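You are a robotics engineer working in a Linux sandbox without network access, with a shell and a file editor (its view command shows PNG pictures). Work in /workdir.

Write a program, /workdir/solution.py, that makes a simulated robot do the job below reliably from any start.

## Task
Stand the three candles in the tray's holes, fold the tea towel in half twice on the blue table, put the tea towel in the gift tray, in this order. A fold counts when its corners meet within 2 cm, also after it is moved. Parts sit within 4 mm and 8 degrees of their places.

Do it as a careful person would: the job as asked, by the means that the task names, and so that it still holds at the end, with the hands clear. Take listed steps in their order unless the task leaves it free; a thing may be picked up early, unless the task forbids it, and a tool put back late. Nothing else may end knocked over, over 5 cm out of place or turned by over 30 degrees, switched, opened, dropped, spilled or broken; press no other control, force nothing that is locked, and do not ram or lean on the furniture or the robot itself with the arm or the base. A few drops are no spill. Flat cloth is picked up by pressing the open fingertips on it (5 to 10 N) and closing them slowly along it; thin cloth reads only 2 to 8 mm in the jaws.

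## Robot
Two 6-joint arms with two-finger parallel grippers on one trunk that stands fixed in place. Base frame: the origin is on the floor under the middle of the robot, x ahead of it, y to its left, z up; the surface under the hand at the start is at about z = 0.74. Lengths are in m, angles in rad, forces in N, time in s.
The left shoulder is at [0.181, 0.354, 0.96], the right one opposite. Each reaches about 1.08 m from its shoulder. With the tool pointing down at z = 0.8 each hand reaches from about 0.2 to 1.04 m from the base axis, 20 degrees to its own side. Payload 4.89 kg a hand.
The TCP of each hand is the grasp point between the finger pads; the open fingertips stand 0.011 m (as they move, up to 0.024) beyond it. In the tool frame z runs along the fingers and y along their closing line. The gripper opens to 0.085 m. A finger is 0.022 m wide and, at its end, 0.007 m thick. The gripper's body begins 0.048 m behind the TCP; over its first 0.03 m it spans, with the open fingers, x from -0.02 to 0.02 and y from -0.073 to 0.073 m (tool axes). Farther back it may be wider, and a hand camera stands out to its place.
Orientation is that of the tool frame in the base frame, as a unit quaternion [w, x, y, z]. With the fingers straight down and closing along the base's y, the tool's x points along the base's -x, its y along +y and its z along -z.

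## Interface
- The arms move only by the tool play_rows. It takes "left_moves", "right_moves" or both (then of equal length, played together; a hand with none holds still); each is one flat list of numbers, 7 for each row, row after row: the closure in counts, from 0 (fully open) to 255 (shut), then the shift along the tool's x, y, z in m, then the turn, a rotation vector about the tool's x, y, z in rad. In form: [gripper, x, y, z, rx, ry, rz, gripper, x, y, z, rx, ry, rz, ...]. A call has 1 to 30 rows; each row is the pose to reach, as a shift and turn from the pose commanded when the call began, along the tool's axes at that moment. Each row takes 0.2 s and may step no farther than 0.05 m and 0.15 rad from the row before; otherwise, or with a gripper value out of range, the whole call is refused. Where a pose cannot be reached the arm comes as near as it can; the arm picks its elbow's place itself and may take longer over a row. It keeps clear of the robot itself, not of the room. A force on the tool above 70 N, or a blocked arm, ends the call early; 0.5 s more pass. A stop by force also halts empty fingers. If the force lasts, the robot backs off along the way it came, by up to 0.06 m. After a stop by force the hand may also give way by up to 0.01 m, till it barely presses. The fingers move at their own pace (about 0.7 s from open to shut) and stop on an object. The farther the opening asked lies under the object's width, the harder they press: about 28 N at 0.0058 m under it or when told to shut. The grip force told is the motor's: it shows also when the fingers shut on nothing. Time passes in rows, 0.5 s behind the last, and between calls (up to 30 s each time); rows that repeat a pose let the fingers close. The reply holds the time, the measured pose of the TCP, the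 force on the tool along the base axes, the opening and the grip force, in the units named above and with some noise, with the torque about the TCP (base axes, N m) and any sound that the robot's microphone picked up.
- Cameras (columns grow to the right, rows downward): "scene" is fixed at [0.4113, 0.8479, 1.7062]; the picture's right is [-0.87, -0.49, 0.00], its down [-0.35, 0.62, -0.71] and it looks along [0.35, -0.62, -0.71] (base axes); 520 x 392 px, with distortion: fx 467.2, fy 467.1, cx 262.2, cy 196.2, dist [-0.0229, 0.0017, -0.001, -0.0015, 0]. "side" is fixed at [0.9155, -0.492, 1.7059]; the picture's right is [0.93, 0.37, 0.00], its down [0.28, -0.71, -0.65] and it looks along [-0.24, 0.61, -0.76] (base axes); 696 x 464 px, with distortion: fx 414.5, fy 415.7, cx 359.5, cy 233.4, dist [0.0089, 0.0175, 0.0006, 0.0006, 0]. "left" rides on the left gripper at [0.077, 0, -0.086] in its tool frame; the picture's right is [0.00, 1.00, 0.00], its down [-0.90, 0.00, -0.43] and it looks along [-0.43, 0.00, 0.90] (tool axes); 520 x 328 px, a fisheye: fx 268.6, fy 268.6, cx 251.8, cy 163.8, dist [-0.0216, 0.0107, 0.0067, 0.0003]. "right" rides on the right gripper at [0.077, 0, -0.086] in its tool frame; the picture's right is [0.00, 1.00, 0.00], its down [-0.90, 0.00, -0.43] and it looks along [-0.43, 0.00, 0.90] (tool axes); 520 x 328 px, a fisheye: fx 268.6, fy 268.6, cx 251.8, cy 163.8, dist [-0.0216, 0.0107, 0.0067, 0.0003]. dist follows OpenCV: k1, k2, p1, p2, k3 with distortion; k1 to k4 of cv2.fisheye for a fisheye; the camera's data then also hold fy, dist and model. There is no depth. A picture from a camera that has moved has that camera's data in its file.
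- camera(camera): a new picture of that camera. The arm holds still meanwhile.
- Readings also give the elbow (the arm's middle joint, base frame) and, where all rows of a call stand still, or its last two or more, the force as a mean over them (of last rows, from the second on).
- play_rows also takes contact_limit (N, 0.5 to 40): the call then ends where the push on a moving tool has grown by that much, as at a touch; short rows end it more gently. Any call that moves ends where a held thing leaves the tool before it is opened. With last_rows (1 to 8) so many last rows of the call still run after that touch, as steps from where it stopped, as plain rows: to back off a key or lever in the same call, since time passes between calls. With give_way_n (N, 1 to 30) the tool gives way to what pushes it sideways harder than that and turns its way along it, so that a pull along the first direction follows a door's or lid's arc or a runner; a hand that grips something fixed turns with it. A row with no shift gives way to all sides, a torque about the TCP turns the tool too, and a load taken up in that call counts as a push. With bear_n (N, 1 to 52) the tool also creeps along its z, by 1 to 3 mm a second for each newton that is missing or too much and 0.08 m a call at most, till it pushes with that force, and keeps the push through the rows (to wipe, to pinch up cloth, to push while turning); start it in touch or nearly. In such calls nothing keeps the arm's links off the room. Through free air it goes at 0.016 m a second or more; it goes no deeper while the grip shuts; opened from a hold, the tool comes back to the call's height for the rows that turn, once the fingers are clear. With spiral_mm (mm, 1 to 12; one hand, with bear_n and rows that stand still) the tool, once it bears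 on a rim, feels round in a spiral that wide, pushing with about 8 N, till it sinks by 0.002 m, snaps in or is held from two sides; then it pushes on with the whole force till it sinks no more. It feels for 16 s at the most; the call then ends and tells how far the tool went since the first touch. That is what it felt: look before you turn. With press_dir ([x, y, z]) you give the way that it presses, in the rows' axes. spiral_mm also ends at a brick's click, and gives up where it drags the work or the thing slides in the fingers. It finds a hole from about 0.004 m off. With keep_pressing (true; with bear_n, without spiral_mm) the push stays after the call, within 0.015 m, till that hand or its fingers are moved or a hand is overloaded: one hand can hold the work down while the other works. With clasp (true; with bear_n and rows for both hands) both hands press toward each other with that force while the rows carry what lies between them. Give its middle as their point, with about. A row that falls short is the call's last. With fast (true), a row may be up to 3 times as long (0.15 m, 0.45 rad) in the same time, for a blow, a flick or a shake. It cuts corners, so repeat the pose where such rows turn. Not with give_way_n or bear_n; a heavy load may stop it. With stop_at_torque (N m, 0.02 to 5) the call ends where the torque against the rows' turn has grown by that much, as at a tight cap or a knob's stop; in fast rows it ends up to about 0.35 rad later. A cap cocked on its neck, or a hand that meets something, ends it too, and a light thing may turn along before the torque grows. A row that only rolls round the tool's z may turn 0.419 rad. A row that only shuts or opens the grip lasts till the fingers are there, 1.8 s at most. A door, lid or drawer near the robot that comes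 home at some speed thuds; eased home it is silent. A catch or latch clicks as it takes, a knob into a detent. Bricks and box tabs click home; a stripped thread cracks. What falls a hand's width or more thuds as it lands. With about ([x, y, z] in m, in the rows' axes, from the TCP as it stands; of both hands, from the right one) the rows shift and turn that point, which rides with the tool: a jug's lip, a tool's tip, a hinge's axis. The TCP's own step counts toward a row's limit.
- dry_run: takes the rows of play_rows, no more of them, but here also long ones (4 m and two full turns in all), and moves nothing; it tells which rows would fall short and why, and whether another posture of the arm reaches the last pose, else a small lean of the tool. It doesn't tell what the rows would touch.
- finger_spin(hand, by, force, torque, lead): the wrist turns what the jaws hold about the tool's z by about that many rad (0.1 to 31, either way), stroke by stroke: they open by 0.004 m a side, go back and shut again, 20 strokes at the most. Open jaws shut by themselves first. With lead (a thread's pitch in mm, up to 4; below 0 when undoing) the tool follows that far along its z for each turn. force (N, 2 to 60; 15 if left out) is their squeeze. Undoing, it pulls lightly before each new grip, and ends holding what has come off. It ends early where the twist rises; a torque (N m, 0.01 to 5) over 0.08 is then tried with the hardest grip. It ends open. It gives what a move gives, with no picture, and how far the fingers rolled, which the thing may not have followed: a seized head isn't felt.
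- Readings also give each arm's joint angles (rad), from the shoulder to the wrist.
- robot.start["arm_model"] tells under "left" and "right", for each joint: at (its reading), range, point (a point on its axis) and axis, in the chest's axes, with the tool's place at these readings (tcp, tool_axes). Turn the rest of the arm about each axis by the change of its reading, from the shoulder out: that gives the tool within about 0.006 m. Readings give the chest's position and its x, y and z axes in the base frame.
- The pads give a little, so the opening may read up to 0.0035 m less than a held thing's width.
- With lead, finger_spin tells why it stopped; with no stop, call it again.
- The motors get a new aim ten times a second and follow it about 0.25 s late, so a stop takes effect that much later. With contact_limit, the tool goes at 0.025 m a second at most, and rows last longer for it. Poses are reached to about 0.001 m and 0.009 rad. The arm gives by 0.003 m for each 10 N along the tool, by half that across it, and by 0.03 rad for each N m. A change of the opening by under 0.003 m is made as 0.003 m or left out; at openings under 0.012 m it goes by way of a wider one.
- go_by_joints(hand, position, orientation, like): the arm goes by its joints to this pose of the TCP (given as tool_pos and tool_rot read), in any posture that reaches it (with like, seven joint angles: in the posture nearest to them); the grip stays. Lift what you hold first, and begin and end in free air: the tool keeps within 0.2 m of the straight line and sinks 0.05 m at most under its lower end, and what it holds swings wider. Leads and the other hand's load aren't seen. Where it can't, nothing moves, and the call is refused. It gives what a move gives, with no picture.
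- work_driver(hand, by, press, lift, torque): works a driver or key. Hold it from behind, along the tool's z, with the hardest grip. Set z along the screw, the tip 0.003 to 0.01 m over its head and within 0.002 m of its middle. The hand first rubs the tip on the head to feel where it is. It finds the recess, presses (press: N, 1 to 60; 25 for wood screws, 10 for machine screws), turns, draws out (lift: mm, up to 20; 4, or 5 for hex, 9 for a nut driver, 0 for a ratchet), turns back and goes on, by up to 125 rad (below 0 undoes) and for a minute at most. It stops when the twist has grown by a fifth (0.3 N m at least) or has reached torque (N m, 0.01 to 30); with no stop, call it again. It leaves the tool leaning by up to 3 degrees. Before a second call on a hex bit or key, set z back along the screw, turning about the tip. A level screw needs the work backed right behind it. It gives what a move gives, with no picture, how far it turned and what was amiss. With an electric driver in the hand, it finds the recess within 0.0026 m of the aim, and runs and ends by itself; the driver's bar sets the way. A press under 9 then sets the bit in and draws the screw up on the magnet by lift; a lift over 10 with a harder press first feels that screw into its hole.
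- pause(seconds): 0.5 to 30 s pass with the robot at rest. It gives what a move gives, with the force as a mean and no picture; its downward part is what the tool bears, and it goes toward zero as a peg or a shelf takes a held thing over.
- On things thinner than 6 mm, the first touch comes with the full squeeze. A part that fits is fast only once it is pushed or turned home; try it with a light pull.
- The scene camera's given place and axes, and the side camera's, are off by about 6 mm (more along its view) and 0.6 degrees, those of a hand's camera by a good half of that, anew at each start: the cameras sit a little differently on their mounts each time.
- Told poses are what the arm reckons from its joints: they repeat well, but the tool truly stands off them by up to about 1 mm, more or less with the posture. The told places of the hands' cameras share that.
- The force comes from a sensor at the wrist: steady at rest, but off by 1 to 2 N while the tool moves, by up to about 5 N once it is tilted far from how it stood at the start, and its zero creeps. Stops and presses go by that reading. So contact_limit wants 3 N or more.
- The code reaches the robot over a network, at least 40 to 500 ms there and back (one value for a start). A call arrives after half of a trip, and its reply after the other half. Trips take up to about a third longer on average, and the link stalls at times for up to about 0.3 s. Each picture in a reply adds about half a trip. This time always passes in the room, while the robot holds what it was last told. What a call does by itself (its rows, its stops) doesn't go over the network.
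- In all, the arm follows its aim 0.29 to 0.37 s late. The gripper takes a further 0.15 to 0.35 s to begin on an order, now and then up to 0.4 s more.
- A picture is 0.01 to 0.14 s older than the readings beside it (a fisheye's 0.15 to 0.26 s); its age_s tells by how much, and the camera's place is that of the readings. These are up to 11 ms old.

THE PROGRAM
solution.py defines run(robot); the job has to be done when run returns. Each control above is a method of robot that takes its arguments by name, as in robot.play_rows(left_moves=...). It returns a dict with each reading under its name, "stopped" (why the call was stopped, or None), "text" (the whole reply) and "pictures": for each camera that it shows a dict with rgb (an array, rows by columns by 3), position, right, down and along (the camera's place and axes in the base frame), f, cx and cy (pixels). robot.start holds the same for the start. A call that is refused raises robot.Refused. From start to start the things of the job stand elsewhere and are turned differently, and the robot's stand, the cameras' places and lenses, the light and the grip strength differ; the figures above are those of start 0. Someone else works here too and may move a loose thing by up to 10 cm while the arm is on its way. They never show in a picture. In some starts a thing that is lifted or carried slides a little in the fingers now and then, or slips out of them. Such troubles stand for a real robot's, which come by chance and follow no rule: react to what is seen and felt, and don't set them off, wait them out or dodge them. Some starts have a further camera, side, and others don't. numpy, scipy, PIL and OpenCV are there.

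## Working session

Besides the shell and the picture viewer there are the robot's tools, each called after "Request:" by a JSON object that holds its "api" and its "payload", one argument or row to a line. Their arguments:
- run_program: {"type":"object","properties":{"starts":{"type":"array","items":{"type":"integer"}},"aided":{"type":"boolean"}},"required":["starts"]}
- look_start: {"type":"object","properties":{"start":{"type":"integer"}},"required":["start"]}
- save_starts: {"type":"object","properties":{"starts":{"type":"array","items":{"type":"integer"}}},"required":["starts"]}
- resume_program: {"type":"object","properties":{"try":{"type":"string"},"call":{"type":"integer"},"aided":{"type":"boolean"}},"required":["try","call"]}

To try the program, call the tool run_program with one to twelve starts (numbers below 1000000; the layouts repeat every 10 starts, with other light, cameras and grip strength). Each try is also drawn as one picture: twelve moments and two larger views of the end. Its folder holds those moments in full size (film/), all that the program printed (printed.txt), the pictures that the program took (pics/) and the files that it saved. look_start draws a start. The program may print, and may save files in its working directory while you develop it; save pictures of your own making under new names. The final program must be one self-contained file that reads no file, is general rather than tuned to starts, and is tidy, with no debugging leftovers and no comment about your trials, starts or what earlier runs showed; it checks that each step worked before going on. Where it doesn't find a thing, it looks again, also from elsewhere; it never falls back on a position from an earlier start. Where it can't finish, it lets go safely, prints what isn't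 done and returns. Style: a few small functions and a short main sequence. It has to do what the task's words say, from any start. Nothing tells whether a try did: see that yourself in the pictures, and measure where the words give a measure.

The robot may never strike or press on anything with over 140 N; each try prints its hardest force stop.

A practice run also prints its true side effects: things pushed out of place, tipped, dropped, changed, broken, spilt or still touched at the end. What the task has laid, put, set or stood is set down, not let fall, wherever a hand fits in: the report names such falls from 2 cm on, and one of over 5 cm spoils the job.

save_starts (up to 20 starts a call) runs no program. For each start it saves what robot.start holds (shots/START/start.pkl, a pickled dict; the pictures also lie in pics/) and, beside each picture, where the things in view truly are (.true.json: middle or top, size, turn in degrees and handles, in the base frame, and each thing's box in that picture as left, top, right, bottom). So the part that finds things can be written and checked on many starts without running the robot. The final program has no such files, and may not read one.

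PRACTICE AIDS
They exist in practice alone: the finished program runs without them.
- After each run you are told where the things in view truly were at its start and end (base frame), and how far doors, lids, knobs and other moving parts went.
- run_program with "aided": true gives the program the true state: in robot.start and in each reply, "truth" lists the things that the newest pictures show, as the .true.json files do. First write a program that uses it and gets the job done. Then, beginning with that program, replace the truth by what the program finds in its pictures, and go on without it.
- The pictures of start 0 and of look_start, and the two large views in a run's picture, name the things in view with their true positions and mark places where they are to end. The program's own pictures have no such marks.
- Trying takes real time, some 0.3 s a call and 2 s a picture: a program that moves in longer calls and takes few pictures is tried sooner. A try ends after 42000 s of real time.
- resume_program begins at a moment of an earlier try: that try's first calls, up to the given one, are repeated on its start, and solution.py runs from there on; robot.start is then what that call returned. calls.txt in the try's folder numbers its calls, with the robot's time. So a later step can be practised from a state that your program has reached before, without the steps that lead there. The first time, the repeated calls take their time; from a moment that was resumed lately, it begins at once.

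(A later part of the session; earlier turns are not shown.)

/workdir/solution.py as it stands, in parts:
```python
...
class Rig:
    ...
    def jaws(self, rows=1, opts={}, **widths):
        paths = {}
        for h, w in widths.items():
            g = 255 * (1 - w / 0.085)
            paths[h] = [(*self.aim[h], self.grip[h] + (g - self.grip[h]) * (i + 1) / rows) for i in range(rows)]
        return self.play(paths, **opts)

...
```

Request:
{"api": "run_program", "payload": {
  "starts": [8],
  "aided": true
}}

```text
start 8: the program ran to its end; ended at 37 s after 18 calls; force stops 0; side effects: gift towel is still touched; picture: runs/005_start8/film.png
truly, at the start (base frame, m): amber candle middle [0.829, 0.578, 0.775], turned 94.0 degrees; amber candle middle [0.913, 0.55, 0.775], turned 41.0 degrees; amber candle middle [0.778, 0.49, 0.775], turned 105.0 degrees; tea towel middle [0.855, 0.067, 0.762], its own corners [[0.979, 0.164, 0.741], [0.894, 0.039, 0.741], [0.728, 0.017, 0.741], [0.807, 0.142, 0.768]], 23% lying open; blue table top [0.98, 0.07, 0.74], turned -90.0 degrees; gift tray top [0.825, -0.265, 0.745], turned -90.0 degrees
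truly, at the end (base frame, m): amber candle middle [0.829, 0.578, 0.775], turned 94.0 degrees; amber candle middle [0.913, 0.55, 0.775], turned 41.0 degrees; amber candle middle [0.778, 0.49, 0.775], turned 105.0 degrees; tea towel middle [0.792, 0.129, 0.982], its own corners [[0.845, 0.186, 0.757], [0.82, 0.075, 0.841], [0.757, 0.111, 1.006], [0.757, 0.057, 0.908]], 10% lying open; blue table top [0.98, 0.07, 0.74], turned -90.0 degrees; gift tray top [0.825, -0.265, 0.745], turned -90.0 degrees
n the tool changed by as much as was asked; the commanded pose now lies on the row's line, as far along as the tool got
[ 164.1s clk 22.8] pinch l:[0.7424 0.0227 0.7667] w=0.0024 F=[0.1 0.  5.8] r:[ 0.4994 -0.3501  1.0999] w=0.0853 F=[-0.2 -0.4 -0.1]
clock: 22.8
left_tool_pos: [0.7424, 0.0227, 0.7667]
left_tool_rot: [-0.001, -0.186, 0.983, -0.002]
left_wrist_force: [0.1, 0.0, 5.8]
left_mean force: [-1.36, 0.78, 7.15]
left_moment: [0.04, -0.03, 0.01]
left_grip_width: 0.0024
left_grip_force: 19.8
left_joint angles: [0.356, 0.937, 0.0, 1.178, 2.117, 1.567, 0.73]
left_elbow: [0.3791, 0.2941, 1.212]
right_tool_pos: [0.4994, -0.3501, 1.0999]
right_tool_rot: [0.0, 0.0, 1.0, 0.0]
right_wrist_force: [-0.2, -0.4, -0.1]
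right_mean force: [-0.34, -0.29, 0.29]
right_moment: [0.06, -0.01, 0.0]
right_grip_width: 0.0853
right_grip_force: 0.1
right_joint angles: [-0.148, -0.155, 0.0, 1.822, 1.669, 1.571, -0.148]
right_elbow: [-0.0039, -0.4029, 1.38]
left joints allow a turn about the tool's z of: [3.665, -2.269]
chest position: [0.0, -0.0001, 0.96]
chest axes: [[1.0, 0.0, 0.0001], [0.0, 1.0, 0.0], [-0.0001, 0.0, 1.0]]
[ 199.4s clk 25.7] up l:[0.7413 0.0221 0.8467] w=0.0024 F=[ 0.  -0.5 -0.7] r:[ 0.4995 -0.3501  1.0998] w=0.0853 F=[-0.4 -0.1  0.4]
[ 250.5s clk 30.4] up l:[0.7684 0.1178 1.2027] w=0.0024 F=[ 0.  -0.3 -0.8] r:[ 0.4995 -0.35    1.0999] w=0.0853 F=[-0.2 -0.3 -0.1]
[ 258.3s clk 30.4]  l:[0.7684 0.1178 1.2027] w=0.0024 F=[ 0.  -0.3 -0.8] r:[ 0.4995 -0.35    1.0999] w=0.0853 F=[-0.2 -0.3 -0.1]
[{'name': 'tea towel', 'centre': [0.79, 0.13, 0.981], 'corners': [[0.75, 0.064, 0.922], [0.829, 0.051, 0.901], [0.868, 0.174, 0.795], [0.733, 0.195, 0.874]], 'top_z': 1.191, 'own_corners': [[0.836, 0.17, 0.755], [0.815, 0.076, 0.84], [0.755, 0.115, 1.006], [0.754, 0.063, 0.906]], 'lies_open': 0.1}]
[ 267.2s clk 30.4]  l:[0.7684 0.1178 1.2027] w=0.0024 F=[ 0.  -0.3 -0.8] r:[ 0.4995 -0.35    1.0999] w=0.0853 F=[-0.2 -0.3 -0.1]
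[ 276.3s clk 30.4]  l:[0.7684 0.1178 1.2027] w=0.0024 F=[ 0.  -0.3 -0.8] r:[ 0.4995 -0.35    1.0999] w=0.0853 F=[-0.2 -0.3 -0.1]
[ 314.4s clk 30.4]  l:[0.7684 0.1178 1.2027] w=0.0024 F=[ 0.  -0.3 -0.8] r:[ 0.4995 -0.35    1.0999] w=0.0853 F=[-0.2 -0.3 -0.1]
[{'name': 'tea towel', 'centre': [0.792, 0.129, 0.982], 'corners': [[0.753, 0.058, 0.924], [0.834, 0.051, 0.902], [0.868, 0.188, 0.785], [0.719, 0.177, 0.88]], 'top_z': 1.191, 'own_corners': [[0.845, 0.186, 0.757], [0.82, 0.075, 0.841], [0.757, 0.111, 1.006], [0.757, 0.057, 0.908]], 'lies_open': 0.1}]
```

```bash
cd /workdir/runs; d=$(ls -d * | tail -1); ls $d/pics | grep png | xargs; cat $d/calls.txt | cut -c1-200; grep -E '^\[ |tea towel' $d/printed.txt | tail -n +2 | cut -c1-400
```

```text
000_left.png 000_right.png 000_scene.png 000_side.png 002_left.png 006_left.png 010_left.png 013_left.png 015_left.png 018_scene.png 019_side.png 020_left.png 022_right.png
1 3.6 s play_rows
2 4.2 s camera
3 6.3 s play_rows
4 9.4 s play_rows
5 9.9 s camera
6 11.8 s play_rows
7 13.7 s play_rows
8 14.2 s camera
9 22.8 s play_rows
10 23.3 s camera
11 25.7 s play_rows
12 26.2 s camera
13 30.4 s play_rows
14 31.0 s camera
15 31.7 s camera
16 32.5 s camera
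17 35.7 s pause
18 36.3 s camera
[  13.1s clk 3.6] over l:[0.7951 0.0677 1.0013] w=0.0853 F=[ 0.1 -0.2  0.1] r:[ 0.4995 -0.3501  1.0999] w=0.0853 F=[-0.3 -0.5  0.1]
[  16.3s clk 3.6] look l:[0.7951 0.0677 1.0013] w=0.0853 F=[ 0.1 -0.2  0.1] r:[ 0.4995 -0.3501  1.0999] w=0.0853 F=[-0.3 -0.5  0.1]
[  47.5s clk 11.8] low l:[0.7418 0.0228 0.7751] w=0.0400 F=[ 0.  -0.3  0.1] r:[ 0.4995 -0.3501  1.0999] w=0.0853 F=[-0.2 -0.6 -0.2]
[  65.6s clk 13.7] STOPPED stopped in row 1 (left hand): the force on the tool changed by as much as was asked; the commanded pose now lies on the row's line, as far along as the tool got l:[0.7422 0.0229 0.7649] w=0.0400 F=[-0.3 -0.3  1.8] r:[ 0.4994 -0.3501  1.0999] w=0.0853 F=[-0.2 -0.4  0. ]
[  65.6s clk 13.7] touch l:[0.7422 0.0229 0.7649] w=0.0400 F=[-0.3 -0.3  1.8] r:[ 0.4994 -0.3501  1.0999] w=0.0853 F=[-0.2 -0.4  0. ]
[ 164.1s clk 22.8] pinch l:[0.7424 0.0227 0.7667] w=0.0024 F=[0.1 0.  5.8] r:[ 0.4994 -0.3501  1.0999] w=0.0853 F=[-0.2 -0.4 -0.1]
[ 199.4s clk 25.7] up l:[0.7413 0.0221 0.8467] w=0.0024 F=[ 0.  -0.5 -0.7] r:[ 0.4995 -0.3501  1.0998] w=0.0853 F=[-0.4 -0.1  0.4]
[ 250.5s clk 30.4] up l:[0.7684 0.1178 1.2027] w=0.0024 F=[ 0.  -0.3 -0.8] r:[ 0.4995 -0.35    1.0999] w=0.0853 F=[-0.2 -0.3 -0.1]
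[ 258.3s clk 30.4]  l:[0.7684 0.1178 1.2027] w=0.0024 F=[ 0.  -0.3 -0.8] r:[ 0.4995 -0.35    1.0999] w=0.0853 F=[-0.2 -0.3 -0.1]
[{'name': 'tea towel', 'centre': [0.79, 0.13, 0.981], 'corners': [[0.75, 0.064, 0.922], [0.829, 0.051, 0.901], [0.868, 0.174, 0.795], [0.733, 0.195, 0.874]], 'top_z': 1.191, 'own_corners': [[0.836, 0.17, 0.755], [0.815, 0.076, 0.84], [0.755, 0.115, 1.006], [0.754, 0.063, 0.906]], 'lies_open': 0.1}]
[ 267.2s clk 30.4]  l:[0.7684 0.1178 1.2027] w=0.0024 F=[ 0.  -0.3 -0.8] r:[ 0.4995 -0.35    1.0999] w=0.0853 F=[-0.2 -0.3 -0.1]
[ 276.3s clk 30.4]  l:[0.7684 0.1178 1.2027] w=0.0024 F=[ 0.  -0.3 -0.8] r:[ 0.4995 -0.35    1.0999] w=0.0853 F=[-0.2 -0.3 -0.1]
[ 314.4s clk 30.4]  l:[0.7684 0.1178 1.2027] w=0.0024 F=[ 0.  -0.3 -0.8] r:[ 0.4995 -0.35    1.0999] w=0.0853 F=[-0.2 -0.3 -0.1]
[{'name': 'tea towel', 'centre': [0.792, 0.129, 0.982], 'corners': [[0.753, 0.058, 0.924], [0.834, 0.051, 0.902], [0.868, 0.188, 0.785], [0.719, 0.177, 0.88]], 'top_z': 1.191, 'own_corners': [[0.845, 0.186, 0.757], [0.82, 0.075, 0.841], [0.757, 0.111, 1.006], [0.757, 0.057, 0.908]], 'lies_open': 0.1}]
```

```bash
cd /workdir; cat > mont.py <<'E'
import sys, glob, os
from PIL import Image, ImageDraw
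def mont(files, out, cols=3, w=520, h=392):
    rows=(len(files)+cols-1)//cols
    W=Image.new('RGB',(w*cols,h*rows))
    for i,f in enumerate(files):
        im=Image.open(f).convert('RGB'); s=min(w/im.width,h/im.height); im=im.resize((int(im.width*s),int(im.height*s)),Image.LANCZOS)
        d=ImageDraw.Draw(im); t=f.split('/')[1][-12:]+' '+os.path.basename(f)[:-4] if f.startswith('runs') else os.path.basename(f); d.rectangle((0,0,6*len(t)+4,11),fill='black'); d.text((2,0),t,fill='yellow')
        W.paste(im,(w*(i%cols),h*(i//cols)))
    W.save(out)
if __name__=='__main__':
    cols,w,h=map(int,sys.argv[1].split(','))
    mont(sys.argv[2:],'pics/m.png',cols,w,h)
E
python3 mont.py 3,520,370 runs/005_start8/pics/0{02,06,10,13,15,18,19,20,22}*.png; grep -A3 'touch l' runs/005_start8/printed.txt | head; grep -v '^left\|^right\|^chest\|^\[' runs/005_start8/printed.txt
```

```text
[  65.6s clk 13.7] touch l:[0.7422 0.0229 0.7649] w=0.0400 F=[-0.3 -0.3  1.8] r:[ 0.4994 -0.3501  1.0999] w=0.0853 F=[-0.2 -0.4  0. ]
clock: 13.7
left_tool_pos: [0.7422, 0.0229, 0.7649]
left_tool_rot: [0.001, -0.186, 0.983, -0.001]
clock: 3.6
clock: 13.7
stopped in row 1 (left hand): the force on the tool changed by as much as was asked; the commanded pose now lies on the row's line, as far along as the tool got
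clock: 22.8
```

View /workdir/pics/m.png

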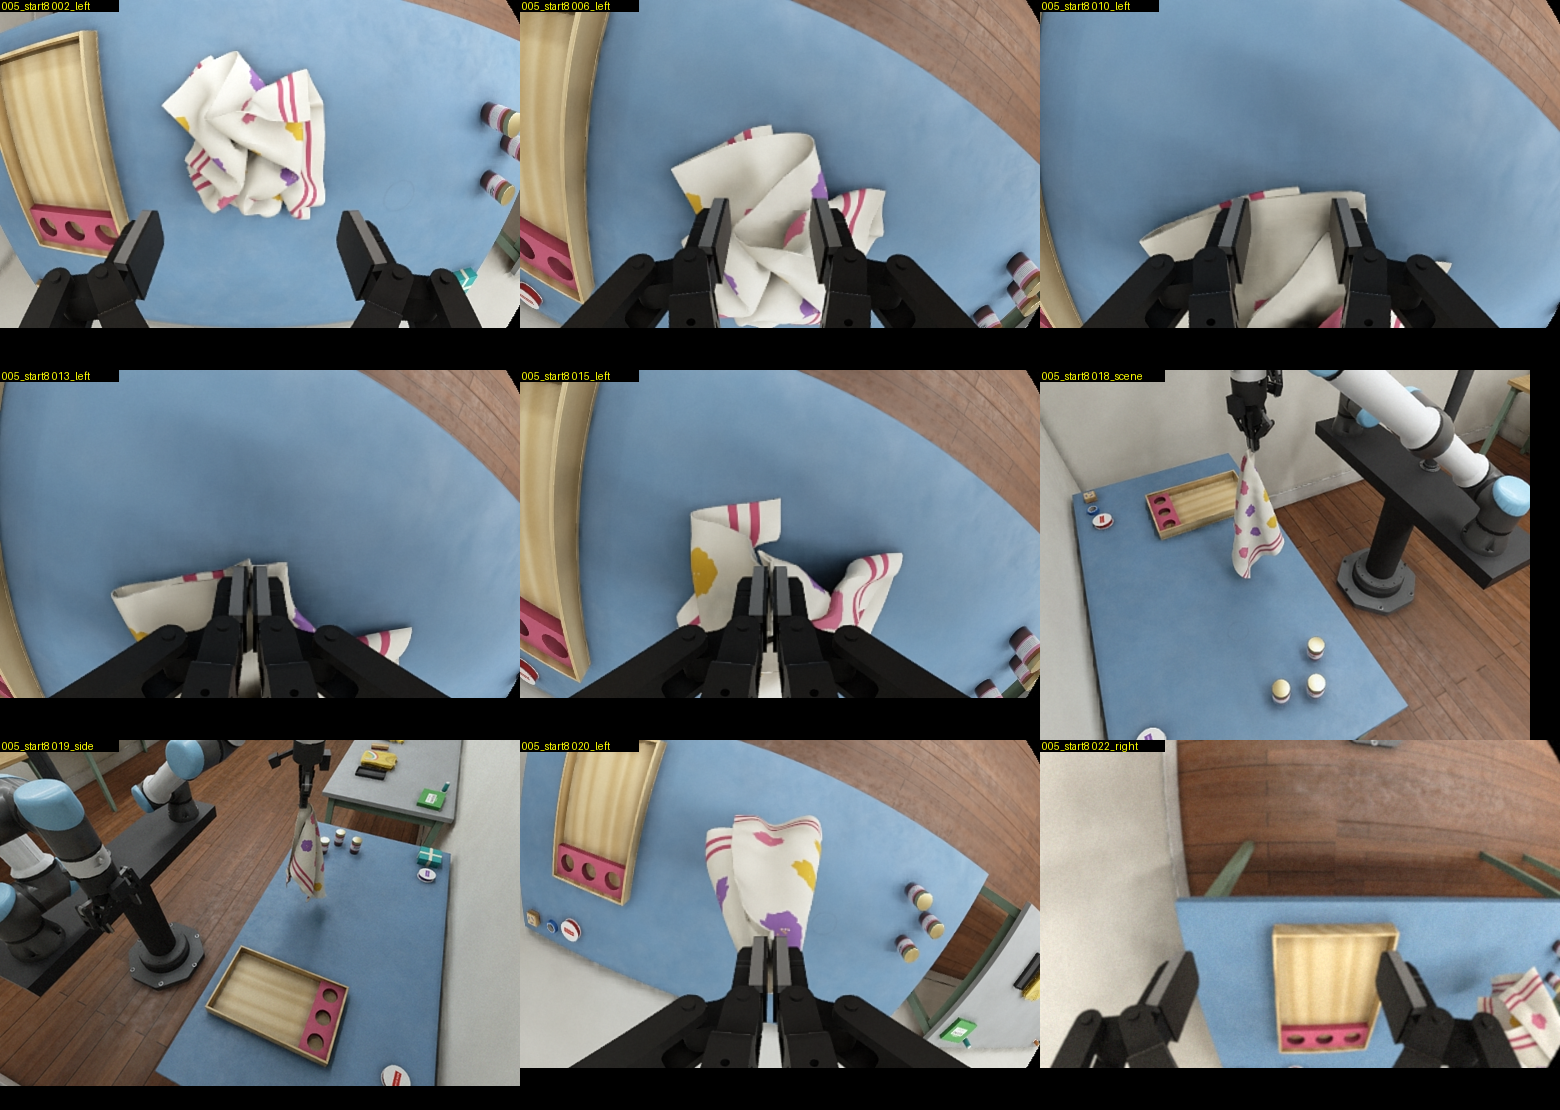

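```bash
cd /workdir; mkdir -p src; cat > src/core.py <<'E'
import time, pickle
import cv2
import numpy as np
from scipy import ndimage, optimize
from scipy.spatial.transform import Rotation
np.set_printoptions(precision=4, suppress=True)

HANDS = ("left", "right")
OTHER = {"left": "right", "right": "left"}
SIDE = {"left": 1, "right": -1}
TABLE_Z = 0.74
JAW_SPAN = 0.085
CAMERA_MOUNT = np.array([0.077, 0.0, -0.086])


def unit(v):
    return np.asarray(v, float) / np.linalg.norm(v)


def wrap(angle, period=2 * np.pi):
    return (angle + period / 2) % period - period / 2


def heading(v):
    return np.arctan2(v[1], v[0])


def towards(angle):
    return np.array([np.cos(angle), np.sin(angle)])


def across(v):
    return np.array([-v[1], v[0]])


# A pose is [x, y, z, yaw, tilt]: the fingers lean by tilt from straight down
# towards the direction yaw, and close at right angles to that direction.

def axes(pose):
    return Rotation.from_euler("ZY", [pose[3], np.pi - pose[4]]).as_matrix()


def arm_base(hand):
    return np.array([0.06, 0.42 * SIDE[hand], 0.96])


def bearing(hand, xy):
    return heading(np.asarray(xy)[:2] - arm_base(hand)[:2])


def spare_reach(hand, pose):
    """How far the arm is from being stretched out; negative where it can't take the pose."""
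    tool = axes(pose)
    wrist = pose[:3] - 0.242 * tool[:, 2] - arm_base(hand)
    swing = heading(wrist) + SIDE[hand] * np.arcsin(min(0.134 / np.hypot(*wrist[:2]), 1))
    normal = np.array([-np.sin(swing), np.cos(swing), 0])
    link = np.cross(tool[:, 2], normal)
    roll = np.arctan2(normal @ tool[:, 0], normal @ tool[:, 1])
    if abs(roll) > 2.95 or np.linalg.norm(link) < 0.3:
        return -1.0
    forearm_end = wrist - 0.1 * unit(link)
    return 0.817 - np.sqrt(max(forearm_end @ forearm_end - 0.134 ** 2, 0))


class Arms:
    """Moves the hands along straight lines and keeps the newest readings."""

    def __init__(self, robot):
        self.robot, self.readings = robot, robot.start
        self.aim = {hand: self.pose(hand) for hand in HANDS}
        self.jaws = {hand: (0.0 if self.readings[hand + "_grip_force"] > 8 else min(self.width(hand), JAW_SPAN)) for hand in HANDS}
        self.commanded = {hand: self.frame(hand) for hand in HANDS}
        self.t0 = time.time()
        self.truth = robot.start.get("truth")
        self.calls = 0

    def frame(self, hand):
        w, x, y, z = self.readings[hand + "_tool_rot"]
        return np.array(self.readings[hand + "_tool_pos"]), Rotation.from_quat([x, y, z, w]).as_matrix()

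    def pose(self, hand):
        place, tool = self.frame(hand)
        yaw = heading(tool[:, 1]) - np.pi / 2
        yaw = bearing(hand, place) + wrap(yaw - bearing(hand, place))
        return np.array([*place, yaw, np.arctan2(tool[:2, 2] @ towards(yaw), -tool[2, 2])])

    def width(self, hand):
        return self.readings[hand + "_grip_width"]

    def force(self, hand):
        return np.array(self.readings.get(hand + "_mean force", self.readings[hand + "_wrist_force"]))

    def play(self, rows, **options):
        """rows: for each hand a list of (pose, opening). Returns why the call stopped, if it did."""
        moves = {}
        for hand, steps in rows.items():
            place, tool = self.commanded[hand]
            moves[hand + "_moves"] = [
                float(number) for pose, opening in steps
                for number in (round(255 * (1 - opening / JAW_SPAN)), *(tool.T @ (pose[:3] - place)),
                               *Rotation.from_matrix(tool.T @ axes(pose)).as_rotvec())]
        self.readings = self.robot.play_rows(**moves, **options)
        self.calls += 1
        for hand, steps in rows.items():
            self.aim[hand], self.jaws[hand] = steps[-1]
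            self.commanded[hand] = self.aim[hand][:3], axes(self.aim[hand])
            off = np.linalg.norm(self.pose(hand)[:3] - self.aim[hand][:3])
            if self.readings["stopped"] or "bear_n" in options or off > 0.008:
                self.aim[hand], self.commanded[hand] = self.pose(hand), self.frame(hand)
                if not options:
                    self.log(f"SHORT {hand} {off:.3f} {self.readings['stopped']} " + " | ".join(l for l in self.readings["text"].split("\n") if not l.startswith(("left", "right", "chest", "clock"))))
        return self.readings["stopped"]

    def move(self, paths, speed=0.24, jaws=None, **options):
        """Takes each hand through its poses, all in step; jaws: openings to take on the way."""
        paths = {hand: np.vstack([self.aim[hand], path]) for hand, path in paths.items()}
        legs = max(len(path) for path in paths.values())
        paths = {hand: np.vstack([path] + [path[-1]] * (legs - len(path))) for hand, path in paths.items()}
        steps = np.abs(np.diff(list(paths.values()), axis=1))
        cost = np.maximum(np.linalg.norm(steps[..., :3], axis=2) / (0.2 * speed),
                          np.linalg.norm(steps[..., 3:], axis=2) / 0.145).max(axis=0)
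        counts = np.ceil(cost + 1e-6).astype(int)
        opening = {**self.jaws, **(jaws or {})}
        rows = {hand: [(path[k] + (path[k + 1] - path[k]) * (i + 1) / n, opening[hand])
                       for k, n in enumerate(counts) for i in range(n)] for hand, path in paths.items()}
        for first in range(0, counts.sum(), 20):
            stopped = self.play({hand: steps[first:first + 20] for hand, steps in rows.items()}, **options)
            if stopped:
                return stopped
        return None

    def grip(self, openings, rows=1, **options):
        """Brings the jaws to these openings in so many rows."""
        return self.play({hand: [(self.aim[hand], w) for w in np.linspace(self.jaws[hand], opening, rows + 1)[1:]]
                          for hand, opening in openings.items()}, **options)

    def picture(self, name):
        r = self.robot.camera(camera=name)
        self.calls += 1
        self.truth = r.get("truth") or self.truth
        return r["pictures"][name]

    def thing(self, name):
        return [x for x in self.truth if x["name"] == name]

    def log(self, msg=""):
        l = self.readings
        print(f"#{self.calls} [{time.time()-self.t0:.0f}s clk {l['clock']:.1f}] {msg}", *(f"{h[0]}:{np.round(self.pose(h),3)} w={l[h+'_grip_width']:.4f} F={np.round(self.force(h),1)}" for h in HANDS), flush=True)


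def view_pose(hand, target, distance, yaw=None, slant=0.2, offset=0.2):
    """The steepest reachable pose whose camera has the target in the clear part of its picture."""
    yaw = bearing(hand, target) if yaw is None else yaw
    for slant in np.arange(slant, 1.2, 0.05):
        pose = np.array([0, 0, 0, yaw, slant - offset])
        sight = np.array([*(np.sin(slant) * towards(yaw)), -np.cos(slant)])
        pose[:3] = target - distance * sight - axes(pose) @ CAMERA_MOUNT
        if spare_reach(hand, pose) > 0.02:
            return pose
    return None
E
cat > exp.py <<'E'
def run(robot):
    arms = Arms(robot)
    things = {}
    table = arms.thing("blue table")[0]
    yaw = np.radians(table["yaw"] + 90); v = towards(yaw); u = across(v)
    o = np.array(table["top"][:2]) - 0.34 * v
    at = lambda a, b, z=TABLE_Z: np.array([*(o + a * u + b * v), z])
    log = []
    def shot(cam, tag):
        p = arms.picture(cam)
        log.append(dict(tag=tag, cam=cam, pic=p, truth=arms.truth, frame=arms.frame(cam) if cam in HANDS else None, width=arms.width(cam) if cam in HANDS else None))
    arms.move({"left": view_pose("left", at(0.32, 0.2), 0.6, yaw, 0.3), "right": view_pose("right", at(-0.25, 0.2), 0.6, yaw, 0.3)})
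    arms.log("survey")
    shot("left", "survey"); cs = [np.array(c["centre"]) for c in arms.thing("amber candle")]; shot("right", "survey")
    cs.sort(key=lambda c: np.linalg.norm(c - arm_base("left")))
    c = cs[0].copy(); c[2] = 0.811
    arms.move({"left": view_pose("left", c, 0.25, None, 0.3, 0.3), "right": view_pose("right", at(-0.335, 0.37, 0.77), 0.28, yaw, 0.3, 0.3)})
    arms.log("close")
    shot("left", "candle"); shot("right", "holes")
    arms.move({"right": view_pose("right", at(-0.335, 0.24, 0.77), 0.45, yaw, 0.2, 0.25)})
    shot("right", "tray")
    pickle.dump(log, open("log.pkl", "wb"))
E
cat src/core.py exp.py > solution.py; python3 -c "
import json
for s in range(20):
    print(s,[(c,)+tuple(json.load(open(f'shots/{s}/pics/000_{c}.json'))[k] for k in ('f','cx','cy')) for c in ('left','right','scene')])
"
```

```text
0 [('left', 268.6, 251.8, 163.8), ('right', 268.6, 251.8, 163.8), ('scene', 467.2, 262.2, 196.2)]
1 [('left', 268.6, 251.8, 163.8), ('right', 268.6, 251.8, 163.8), ('scene', 375.7, 262.2, 196.2)]
2 [('left', 268.6, 251.8, 163.8), ('right', 268.6, 251.8, 163.8), ('scene', 436.5, 262.2, 196.2)]
3 [('left', 268.6, 251.8, 163.8), ('right', 268.6, 251.8, 163.8), ('scene', 347.0, 262.2, 196.2)]
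4 [('left', 268.6, 251.8, 163.8), ('right', 268.6, 251.8, 163.8), ('scene', 324.0, 262.2, 196.2)]
5 [('left', 268.6, 251.8, 163.8), ('right', 268.6, 251.8, 163.8), ('scene', 428.3, 262.2, 196.2)]
6 [('left', 268.6, 251.8, 163.8), ('right', 268.6, 251.8, 163.8), ('scene', 304.2, 262.2, 196.2)]
7 [('left', 268.6, 251.8, 163.8), ('right', 268.6, 251.8, 163.8), ('scene', 383.3, 262.2, 196.2)]
8 [('left', 268.6, 251.8, 163.8), ('right', 268.6, 251.8, 163.8), ('scene', 350.1, 262.2, 196.2)]
9 [('left', 268.6, 251.8, 163.8), ('right', 268.6, 251.8, 163.8), ('scene', 508.9, 262.2, 196.2)]
10 [('left', 268.6, 251.8, 163.8), ('right', 268.6, 251.8, 163.8), ('scene', 327.2, 262.2, 196.2)]
11 [('left', 268.6, 251.8, 163.8), ('right', 268.6, 251.8, 163.8), ('scene', 358.1, 262.2, 196.2)]
12 [('left', 268.6, 251.8, 163.8), ('right', 268.6, 251.8, 163.8), ('scene', 409.4, 262.2, 196.2)]
13 [('left', 268.6, 251.8, 163.8), ('right', 268.6, 251.8, 163.8), ('scene', 410.3, 262.2, 196.2)]
14 [('left', 268.6, 251.8, 163.8), ('right', 268.6, 251.8, 163.8), ('scene', 338.9, 262.2, 196.2)]
15 [('left', 268.6, 251.8, 163.8), ('right', 268.6, 251.8, 163.8), ('scene', 431.3, 262.2, 196.2)]
16 [('left', 268.6, 251.8, 163.8), ('right', 268.6, 251.8, 163.8), ('scene', 348.1, 262.2, 196.2)]
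17 [('left', 268.6, 251.8, 163.8), ('right', 268.6, 251.8, 163.8), ('scene', 409.6, 262.2, 196.2)]
18 [('left', 268.6, 251.8, 163.8), ('right', 268.6, 251.8, 163.8), ('scene', 333.7, 262.2, 196.2)]
19 [('left', 268.6, 251.8, 163.8), ('right', 268.6, 251.8, 163.8), ('scene', 439.2, 262.2, 196.2)]
```

Request:
{"api": "run_program", "payload": {
  "starts": [0,1,2,3,4,5,6,7,8,9,11,14],
  "aided": true
}}

```text
start 0: the program ran to its end; ended at 10 s after 8 calls; force stops 0; side effects: none; picture: runs/006_start0/film.png
truly, at the start (base frame, m): amber candle middle [0.885, 0.536, 0.775], turned 33.0 degrees; amber candle middle [0.749, 0.362, 0.775], turned -16.0 degrees; amber candle middle [0.906, 0.397, 0.775], turned 48.0 degrees; tea towel middle [0.901, 0.202, 0.765], its own corners [[1.019, 0.278, 0.741], [0.942, 0.158, 0.741], [0.789, 0.153, 0.741], [0.863, 0.262, 0.792]], 23% lying open; blue table top [0.98, 0.12, 0.74], turned -90.0 degrees; gift tray top [0.825, -0.215, 0.745], turned -90.0 degrees; gift tray middle [0.865, -0.215, 0.76], turned -90.0 degrees
truly, at the end (base frame, m): amber candle middle [0.885, 0.536, 0.775], turned 33.0 degrees; amber candle middle [0.749, 0.362, 0.775], turned -16.0 degrees; amber candle middle [0.906, 0.397, 0.775], turned 48.0 degrees; tea towel middle [0.901, 0.202, 0.765], its own corners [[1.019, 0.278, 0.741], [0.942, 0.158, 0.741], [0.789, 0.153, 0.741], [0.863, 0.262, 0.792]], 23% lying open; blue table top [0.98, 0.12, 0.74], turned -90.0 degrees; gift tray top [0.825, -0.215, 0.745], turned -90.0 degrees; gift tray middle [0.865, -0.215, 0.76], turned -90.0 degrees
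#1 [9s clk 3.2] survey l:[ 0.748  0.439  1.235 -0.002  0.096] w=0.0853 F=[0.  0.8 0.6] r:[ 0.748 -0.13   1.235 -0.002  0.098] w=0.0853 F=[-0.2  0.  -0.3]
#4 [21s clk 6.4] close l:[ 0.751  0.361  0.964 -0.086 -0.002] w=0.0853 F=[-0.5  0.4  1. ] r:[ 0.96  -0.216  0.946 -0.     0.249] w=0.0853 F=[-0.5 -0.2  0.3]

start 1: the program ran to its end; ended at 15 s after 8 calls; force stops 0; side effects: none; picture: runs/006_start1/film.png
truly, at the start (base frame, m): amber candle middle [0.776, -0.135, 0.775], turned -27.0 degrees; amber candle middle [0.883, -0.255, 0.775], turned -168.0 degrees; amber candle middle [0.828, -0.33, 0.775], turned 164.0 degrees; tea towel middle [0.634, -0.41, 0.765], its own corners [[0.774, -0.461, 0.741], [0.638, -0.466, 0.741], [0.543, -0.347, 0.746], [0.672, -0.269, 0.741]], 25% lying open; blue table top [0.707, -0.608, 0.74], turned -135.0 degrees; gift tray top [0.361, -0.735, 0.745], turned -135.0 degrees; gift tray middle [0.389, -0.764, 0.76], turned -135.0 degrees
truly, at the end (base frame, m): amber candle middle [0.776, -0.135, 0.775], turned -27.0 degrees; amber candle middle [0.883, -0.255, 0.775], turned -168.0 degrees; amber candle middle [0.828, -0.33, 0.775], turned 164.0 degrees; tea towel middle [0.634, -0.41, 0.765], its own corners [[0.774, -0.461, 0.741], [0.638, -0.466, 0.741], [0.543, -0.347, 0.746], [0.672, -0.269, 0.741]], 25% lying open; blue table top [0.707, -0.608, 0.74], turned -135.0 degrees; gift tray top [0.361, -0.735, 0.745], turned -135.0 degrees; gift tray middle [0.389, -0.764, 0.76], turned -135.0 degrees
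#1 [11s clk 4.6] survey l:[ 0.684 -0.132  1.198 -0.782  0.351] w=0.0853 F=[-0.3 -0.5 -0.7] r:[ 0.366 -0.621  1.235 -0.785  0.1  ] w=0.0853 F=[0.1 0.4 0.3]
#4 [26s clk 10.2] close l:[ 0.766 -0.128  0.964 -0.663  0.099] w=0.0853 F=[ 0.3 -0.3 -0.3] r:[ 0.487 -0.862  0.951 -0.786 -0.001] w=0.0853 F=[0.  0.3 0.2]

start 2: the program ran to its end; ended at 8 s after 8 calls; force stops 0; side effects: none; picture: runs/006_start2/film.png
truly, at the start (base frame, m): amber candle middle [0.776, 0.403, 0.775], turned -129.0 degrees; amber candle middle [0.91, 0.201, 0.775], turned -69.0 degrees; amber candle middle [0.666, 0.258, 0.775], turned 165.0 degrees; tea towel middle [0.846, 0.015, 0.764], its own corners [[0.977, 0.08, 0.741], [0.869, -0.035, 0.741], [0.717, -0.025, 0.741], [0.857, 0.107, 0.764]], 23% lying open; blue table top [0.93, -0.03, 0.74], turned -90.0 degrees; gift tray top [0.775, -0.365, 0.745], turned -90.0 degrees; gift tray middle [0.815, -0.365, 0.76], turned -90.0 degrees
truly, at the end (base frame, m): amber candle middle [0.776, 0.403, 0.775], turned -129.0 degrees; amber candle middle [0.91, 0.201, 0.775], turned -69.0 degrees; amber candle middle [0.666, 0.258, 0.775], turned 165.0 degrees; tea towel middle [0.846, 0.015, 0.764], its own corners [[0.977, 0.08, 0.741], [0.869, -0.035, 0.741], [0.717, -0.025, 0.741], [0.857, 0.107, 0.764]], 23% lying open; blue table top [0.93, -0.03, 0.74], turned -90.0 degrees; gift tray top [0.775, -0.365, 0.745], turned -90.0 degrees; gift tray middle [0.815, -0.365, 0.76], turned -90.0 degrees
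#1 [9s clk 2.2] survey l:[0.697 0.29  1.236 0.002 0.102] w=0.0852 F=[-0.1 -0.3  0.6] r:[ 0.698 -0.28   1.236  0.002  0.098] w=0.0852 F=[-0.4  1.3 -1. ]
#4 [21s clk 5.2] close l:[ 0.669  0.257  0.964 -0.261 -0.002] w=0.0852 F=[0.  0.1 0.4] r:[ 0.937 -0.365  0.951  0.002  0.098] w=0.0852 F=[ 0.7  1.4 -0.6]

start 3: the program ran to its end; ended at 12 s after 8 calls; force stops 0; side effects: none; picture: runs/006_start3/film.png
truly, at the start (base frame, m): amber candle middle [0.85, 0.51, 0.775], turned -94.0 degrees; amber candle middle [0.977, 0.351, 0.775], turned 175.0 degrees; amber candle middle [0.702, 0.506, 0.775], turned 164.0 degrees; tea towel middle [0.73, 0.155, 0.764], its own corners [[0.851, 0.257, 0.741], [0.782, 0.121, 0.741], [0.623, 0.076, 0.741], [0.681, 0.262, 0.751]], 27% lying open; blue table top [0.93, 0.07, 0.74], turned -90.0 degrees; gift tray top [0.775, -0.265, 0.745], turned -90.0 degrees
truly, at the end (base frame, m): amber candle middle [0.85, 0.51, 0.775], turned -94.0 degrees; amber candle middle [0.977, 0.351, 0.775], turned 175.0 degrees; amber candle middle [0.702, 0.506, 0.775], turned 164.0 degrees; tea towel middle [0.73, 0.155, 0.764], its own corners [[0.851, 0.257, 0.741], [0.782, 0.121, 0.741], [0.623, 0.076, 0.741], [0.681, 0.262, 0.751]], 27% lying open; blue table top [0.93, 0.07, 0.74], turned -90.0 degrees; gift tray top [0.775, -0.265, 0.745], turned -90.0 degrees; gift tray middle [0.815, -0.265, 0.76], turned -90.0 degrees
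#1 [12s clk 4.0] survey l:[0.698 0.39  1.236 0.004 0.096] w=0.0851 F=[-1.2 -0.2 -0.4] r:[ 0.698 -0.18   1.235  0.002  0.102] w=0.0851 F=[0.3 0.  0.3]
#4 [27s clk 8.1] close l:[ 0.705  0.506  0.964  0.136 -0.002] w=0.0851 F=[ 0.2 -0.1  0.2] r:[ 0.936 -0.264  0.95  -0.     0.1  ] w=0.0851 F=[-0.1  0.2  0. ]

start 4: the program ran to its end; ended at 8 s after 8 calls; force stops 0; side effects: none; picture: runs/006_start4/film.png
truly, at the start (base frame, m): amber candle middle [0.827, 0.372, 0.775], turned -161.0 degrees; amber candle middle [0.921, 0.364, 0.775], turned -11.0 degrees; amber candle middle [0.768, 0.184, 0.775], turned -103.0 degrees; tea towel middle [0.946, 0.028, 0.765], its own corners [[1.045, 0.14, 0.741], [0.991, 0.004, 0.741], [0.846, -0.046, 0.741], [0.916, 0.082, 0.798]], 22% lying open; blue table top [1.03, -0.03, 0.74], turned -90.0 degrees; gift tray top [0.875, -0.365, 0.745], turned -90.0 degrees
truly, at the end (base frame, m): amber candle middle [0.827, 0.372, 0.775], turned -161.0 degrees; amber candle middle [0.921, 0.364, 0.775], turned -11.0 degrees; amber candle middle [0.768, 0.184, 0.775], turned -103.0 degrees; tea towel middle [0.946, 0.028, 0.765], its own corners [[1.045, 0.14, 0.741], [0.991, 0.004, 0.741], [0.846, -0.046, 0.741], [0.916, 0.082, 0.798]], 22% lying open; blue table top [1.03, -0.03, 0.74], turned -90.0 degrees; gift tray top [0.875, -0.365, 0.745], turned -90.0 degrees; gift tray middle [0.915, -0.365, 0.76], turned -90.0 degrees
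#1 [6s clk 2.2] survey l:[0.798 0.29  1.235 0.002 0.098] w=0.0852 F=[-0.5 -0.1  0. ] r:[ 0.797 -0.28   1.236 -0.     0.102] w=0.0852 F=[ 1.3  1.  -0.5]
#4 [17s clk 5.4] close l:[ 0.771  0.183  0.964 -0.323 -0.   ] w=0.0852 F=[0.1 0.1 0.1] r:[ 1.001 -0.366  0.941  0.003  0.297] w=0.0852 F=[1.1 0.9 0.1]

start 5: the program ran to its end; ended at 7 s after 8 calls; force stops 0; side effects: none; picture: runs/006_start5/film.png
truly, at the start (base frame, m): amber candle middle [0.794, 0.244, 0.775], turned 112.0 degrees; amber candle middle [0.681, 0.401, 0.775], turned 148.0 degrees; amber candle middle [0.9, 0.286, 0.775], turned -167.0 degrees; tea towel middle [0.816, 0.042, 0.763], its own corners [[0.943, 0.12, 0.741], [0.861, -0.001, 0.741], [0.704, -0.03, 0.741], [0.783, 0.123, 0.758]], 23% lying open; blue table top [0.93, -0.03, 0.74], turned -90.0 degrees; gift tray top [0.775, -0.365, 0.745], turned -90.0 degrees
truly, at the end (base frame, m): amber candle middle [0.794, 0.244, 0.775], turned 112.0 degrees; amber candle middle [0.681, 0.401, 0.775], turned 148.0 degrees; amber candle middle [0.9, 0.286, 0.775], turned -167.0 degrees; tea towel middle [0.816, 0.042, 0.763], its own corners [[0.943, 0.12, 0.741], [0.861, -0.001, 0.741], [0.704, -0.03, 0.741], [0.783, 0.123, 0.758]], 23% lying open; blue table top [0.93, -0.03, 0.74], turned -90.0 degrees; gift tray top [0.775, -0.365, 0.745], turned -90.0 degrees; gift tray middle [0.815, -0.365, 0.76], turned -90.0 degrees
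#1 [5s clk 1.9] survey l:[ 0.698  0.29   1.236 -0.     0.1  ] w=0.0852 F=[0.4 0.8 0.1] r:[ 0.698 -0.28   1.235  0.004  0.09 ] w=0.0852 F=[ 0.5 -0.1  0. ]
#4 [18s clk 4.5] close l:[ 0.683  0.401  0.964 -0.028  0.006] w=0.0852 F=[-0.1 -0.3  0.2] r:[ 0.936 -0.365  0.95   0.002  0.098] w=0.0852 F=[ 0.  -0.2  0.8]

start 6: the program ran to its end; ended at 9 s after 8 calls; force stops 0; side effects: none; picture: runs/006_start6/film.png
truly, at the start (base frame, m): amber candle middle [0.86, 0.249, 0.775], turned -47.0 degrees; amber candle middle [0.982, 0.296, 0.775], turned 72.0 degrees; amber candle middle [0.778, 0.225, 0.775], turned -70.0 degrees; tea towel middle [0.774, -0.097, 0.763], its own corners [[0.892, -0.006, 0.741], [0.829, -0.137, 0.741], [0.655, -0.161, 0.741], [0.755, -0.02, 0.774]], 24% lying open; blue table top [0.93, -0.13, 0.74], turned -90.0 degrees; gift tray top [0.775, -0.465, 0.745], turned -90.0 degrees; gift tray middle [0.815, -0.465, 0.76], turned -90.0 degrees
truly, at the end (base frame, m): amber candle middle [0.86, 0.249, 0.775], turned -47.0 degrees; amber candle middle [0.982, 0.296, 0.775], turned 72.0 degrees; amber candle middle [0.778, 0.225, 0.775], turned -70.0 degrees; tea towel middle [0.774, -0.097, 0.763], its own corners [[0.892, -0.006, 0.741], [0.829, -0.137, 0.741], [0.655, -0.161, 0.741], [0.755, -0.02, 0.774]], 24% lying open; blue table top [0.93, -0.13, 0.74], turned -90.0 degrees; gift tray top [0.775, -0.465, 0.745], turned -90.0 degrees; gift tray middle [0.815, -0.465, 0.76], turned -90.0 degrees
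#1 [10s clk 3.1] survey l:[0.697 0.189 1.235 0.    0.098] w=0.0851 F=[-0.7  0.5  0. ] r:[ 0.697 -0.38   1.235  0.004  0.096] w=0.0851 F=[-0.2 -0.2 -1.1]
#4 [23s clk 6.4] close l:[ 0.78   0.224  0.964 -0.265 -0.004] w=0.0851 F=[-0.4 -0.5  0.2] r:[ 0.936 -0.465  0.951  0.004  0.1  ] w=0.0851 F=[ 0.6 -0.2 -0.8]

start 7: the program ran to its end; ended at 10 s after 8 calls; force stops 0; side effects: none; picture: runs/006_start7/film.png
truly, at the start (base frame, m): amber candle middle [0.839, 0.218, 0.775], turned 136.0 degrees; amber candle middle [0.713, 0.261, 0.775], turned 138.0 degrees; amber candle middle [0.827, 0.315, 0.775], turned -84.0 degrees; tea towel middle [0.836, 0.011, 0.764], its own corners [[0.957, 0.085, 0.741], [0.861, -0.041, 0.741], [0.731, -0.012, 0.741], [0.823, 0.061, 0.79]], 23% lying open; blue table top [0.98, -0.08, 0.74], turned -90.0 degrees; gift tray top [0.825, -0.415, 0.745], turned -90.0 degrees; gift tray middle [0.865, -0.415, 0.76], turned -90.0 degrees
truly, at the end (base frame, m): amber candle middle [0.839, 0.218, 0.775], turned 136.0 degrees; amber candle middle [0.713, 0.261, 0.775], turned 138.0 degrees; amber candle middle [0.827, 0.315, 0.775], turned -84.0 degrees; tea towel middle [0.836, 0.011, 0.764], its own corners [[0.957, 0.085, 0.741], [0.861, -0.041, 0.741], [0.731, -0.012, 0.741], [0.823, 0.061, 0.79]], 23% lying open; blue table top [0.98, -0.08, 0.74], turned -90.0 degrees; gift tray top [0.825, -0.415, 0.745], turned -90.0 degrees; gift tray middle [0.865, -0.415, 0.76], turned -90.0 degrees
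#1 [8s clk 3.3] survey l:[0.748 0.239 1.234 0.    0.102] w=0.0852 F=[ 0.2  0.4 -0.2] r:[ 0.748 -0.33   1.236  0.     0.096] w=0.0852 F=[-0.4  0.2 -0.5]
#4 [21s clk 7.0] close l:[ 0.716  0.26   0.964 -0.237  0.002] w=0.0852 F=[-0.1  0.5 -0.2] r:[ 0.968 -0.414  0.948  0.     0.198] w=0.0852 F=[-0.1  0.5  0.2]

start 8: the program ran to its end; ended at 11 s after 8 calls; force stops 0; side effects: none; picture: runs/006_start8/film.png
truly, at the start (base frame, m): amber candle middle [0.829, 0.578, 0.775], turned 94.0 degrees; amber candle middle [0.913, 0.55, 0.775], turned 41.0 degrees; amber candle middle [0.778, 0.49, 0.775], turned 105.0 degrees; tea towel middle [0.855, 0.067, 0.762], its own corners [[0.979, 0.164, 0.741], [0.894, 0.039, 0.741], [0.728, 0.017, 0.741], [0.807, 0.142, 0.768]], 23% lying open; blue table top [0.98, 0.07, 0.74], turned -90.0 degrees; gift tray top [0.825, -0.265, 0.745], turned -90.0 degrees
truly, at the end (base frame, m): amber candle middle [0.829, 0.578, 0.775], turned 94.0 degrees; amber candle middle [0.913, 0.55, 0.775], turned 41.0 degrees; amber candle middle [0.778, 0.49, 0.775], turned 105.0 degrees; tea towel middle [0.855, 0.067, 0.762], its own corners [[0.979, 0.164, 0.741], [0.894, 0.039, 0.741], [0.728, 0.017, 0.741], [0.807, 0.142, 0.768]], 23% lying open; blue table top [0.98, 0.07, 0.74], turned -90.0 degrees; gift tray top [0.825, -0.265, 0.745], turned -90.0 degrees; gift tray middle [0.865, -0.265, 0.76], turned -90.0 degrees
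#1 [6s clk 2.3] survey l:[ 0.748  0.39   1.236 -0.     0.102] w=0.0853 F=[-0.5 -0.6 -0.4] r:[ 0.748 -0.181  1.236  0.002  0.102] w=0.0853 F=[-0.1 -0.1 -0.7]
#4 [19s clk 6.8] close l:[ 0.78   0.49   0.964  0.094 -0.   ] w=0.0853 F=[-0.4 -0.4  0. ] r:[ 0.968 -0.266  0.947  0.002  0.196] w=0.0853 F=[-0.3 -0.7 -0.1]

start 9: the program ran to its end; ended at 9 s after 8 calls; force stops 0; side effects: none; picture: runs/006_start9/film.png
truly, at the start (base frame, m): amber candle middle [0.64, 0.277, 0.775], turned 176.0 degrees; amber candle middle [1.047, 0.446, 0.775], turned -91.0 degrees; amber candle middle [0.898, 0.38, 0.775], turned 147.0 degrees; tea towel middle [0.75, 0.089, 0.763], its own corners [[0.891, 0.159, 0.741], [0.775, 0.043, 0.741], [0.642, 0.102, 0.741], [0.65, 0.223, 0.741]], 27% lying open; blue table top [0.93, 0.07, 0.74], turned -90.0 degrees; gift tray top [0.775, -0.265, 0.745], turned -90.0 degrees; gift tray middle [0.815, -0.265, 0.76], turned -90.0 degrees
truly, at the end (base frame, m): amber candle middle [0.64, 0.277, 0.775], turned 176.0 degrees; amber candle middle [1.047, 0.446, 0.775], turned -91.0 degrees; amber candle middle [0.898, 0.38, 0.775], turned 147.0 degrees; tea towel middle [0.75, 0.089, 0.763], its own corners [[0.891, 0.159, 0.741], [0.775, 0.043, 0.741], [0.642, 0.102, 0.741], [0.65, 0.223, 0.741]], 27% lying open; blue table top [0.93, 0.07, 0.74], turned -90.0 degrees; gift tray top [0.775, -0.265, 0.745], turned -90.0 degrees; gift tray middle [0.815, -0.265, 0.76], turned -90.0 degrees
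#1 [10s clk 3.1] survey l:[ 0.697  0.389  1.236 -0.004  0.102] w=0.0852 F=[-0.5 -0.7  0.5] r:[ 0.698 -0.18   1.235  0.     0.098] w=0.0852 F=[ 0.  -0.3 -0.6]
#4 [23s clk 6.3] close l:[ 0.643  0.276  0.964 -0.244  0.003] w=0.0852 F=[ 0.  -0.3  0.7] r:[ 0.936 -0.265  0.95   0.     0.096] w=0.0852 F=[-0.2 -0.4 -0.2]

start 11: the program ran to its end; ended at 13 s after 8 calls; force stops 0; side effects: none; picture: runs/006_start11/film.png
truly, at the start (base frame, m): amber candle middle [0.776, -0.135, 0.775], turned -27.0 degrees; amber candle middle [0.883, -0.255, 0.775], turned -168.0 degrees; amber candle middle [0.828, -0.33, 0.775], turned 164.0 degrees; tea towel middle [0.634, -0.41, 0.765], its own corners [[0.774, -0.461, 0.741], [0.638, -0.466, 0.741], [0.543, -0.347, 0.746], [0.672, -0.269, 0.741]], 25% lying open; blue table top [0.707, -0.608, 0.74], turned -135.0 degrees; gift tray top [0.361, -0.735, 0.745], turned -135.0 degrees; gift tray middle [0.389, -0.764, 0.76], turned -135.0 degrees
truly, at the end (base frame, m): amber candle middle [0.776, -0.135, 0.775], turned -27.0 degrees; amber candle middle [0.883, -0.255, 0.775], turned -168.0 degrees; amber candle middle [0.828, -0.33, 0.775], turned 164.0 degrees; tea towel middle [0.634, -0.41, 0.765], its own corners [[0.774, -0.461, 0.741], [0.638, -0.466, 0.741], [0.543, -0.347, 0.746], [0.672, -0.269, 0.741]], 25% lying open; blue table top [0.707, -0.608, 0.74], turned -135.0 degrees; gift tray top [0.361, -0.735, 0.745], turned -135.0 degrees; gift tray middle [0.389, -0.764, 0.76], turned -135.0 degrees
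#1 [15s clk 4.7] survey l:[ 0.685 -0.132  1.197 -0.788  0.351] w=0.0853 F=[-0.4  0.1 -0.4] r:[ 0.366 -0.621  1.236 -0.787  0.095] w=0.0853 F=[ 0.9 -0.3 -1.1]
#4 [31s clk 9.0] close l:[ 0.767 -0.127  0.963 -0.654  0.097] w=0.0853 F=[ 0.2  0.1 -0.6] r:[ 0.487 -0.862  0.951 -0.786 -0.001] w=0.0853 F=[ 0.4  0.3 -0.9]

start 14: the program ran to its end; ended at 8 s after 8 calls; force stops 0; side effects: none; picture: runs/006_start14/film.png
truly, at the start (base frame, m): amber candle middle [0.827, 0.371, 0.775], turned -161.0 degrees; amber candle middle [0.921, 0.363, 0.775], turned -11.0 degrees; amber candle middle [0.768, 0.184, 0.775], turned -103.0 degrees; tea towel middle [0.946, 0.028, 0.765], its own corners [[1.045, 0.14, 0.741], [0.991, 0.003, 0.741], [0.846, -0.046, 0.741], [0.916, 0.082, 0.798]], 22% lying open; blue table top [1.03, -0.03, 0.74], turned -90.0 degrees; gift tray top [0.875, -0.365, 0.745], turned -90.0 degrees; gift tray middle [0.915, -0.365, 0.76], turned -90.0 degrees
truly, at the end (base frame, m): amber candle middle [0.827, 0.371, 0.775], turned -161.0 degrees; amber candle middle [0.921, 0.363, 0.775], turned -11.0 degrees; amber candle middle [0.768, 0.184, 0.775], turned -103.0 degrees; tea towel middle [0.946, 0.028, 0.765], its own corners [[1.045, 0.14, 0.741], [0.991, 0.003, 0.741], [0.846, -0.046, 0.741], [0.916, 0.082, 0.798]], 22% lying open; blue table top [1.03, -0.03, 0.74], turned -90.0 degrees; gift tray top [0.875, -0.365, 0.745], turned -90.0 degrees; gift tray middle [0.915, -0.365, 0.76], turned -90.0 degrees
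#1 [7s clk 2.3] survey l:[0.798 0.29  1.235 0.    0.1  ] w=0.0853 F=[ 0.3 -0.1  0.1] r:[ 0.798 -0.28   1.235  0.002  0.098] w=0.0853 F=[-0.2  0.   0.8]
#4 [18s clk 5.0] close l:[ 0.771  0.183  0.964 -0.319 -0.002] w=0.0853 F=[ 0.1 -0.1  0.1] r:[ 1.001 -0.365  0.941  0.003  0.297] w=0.0853 F=[-0.6  0.5  1. ]
```

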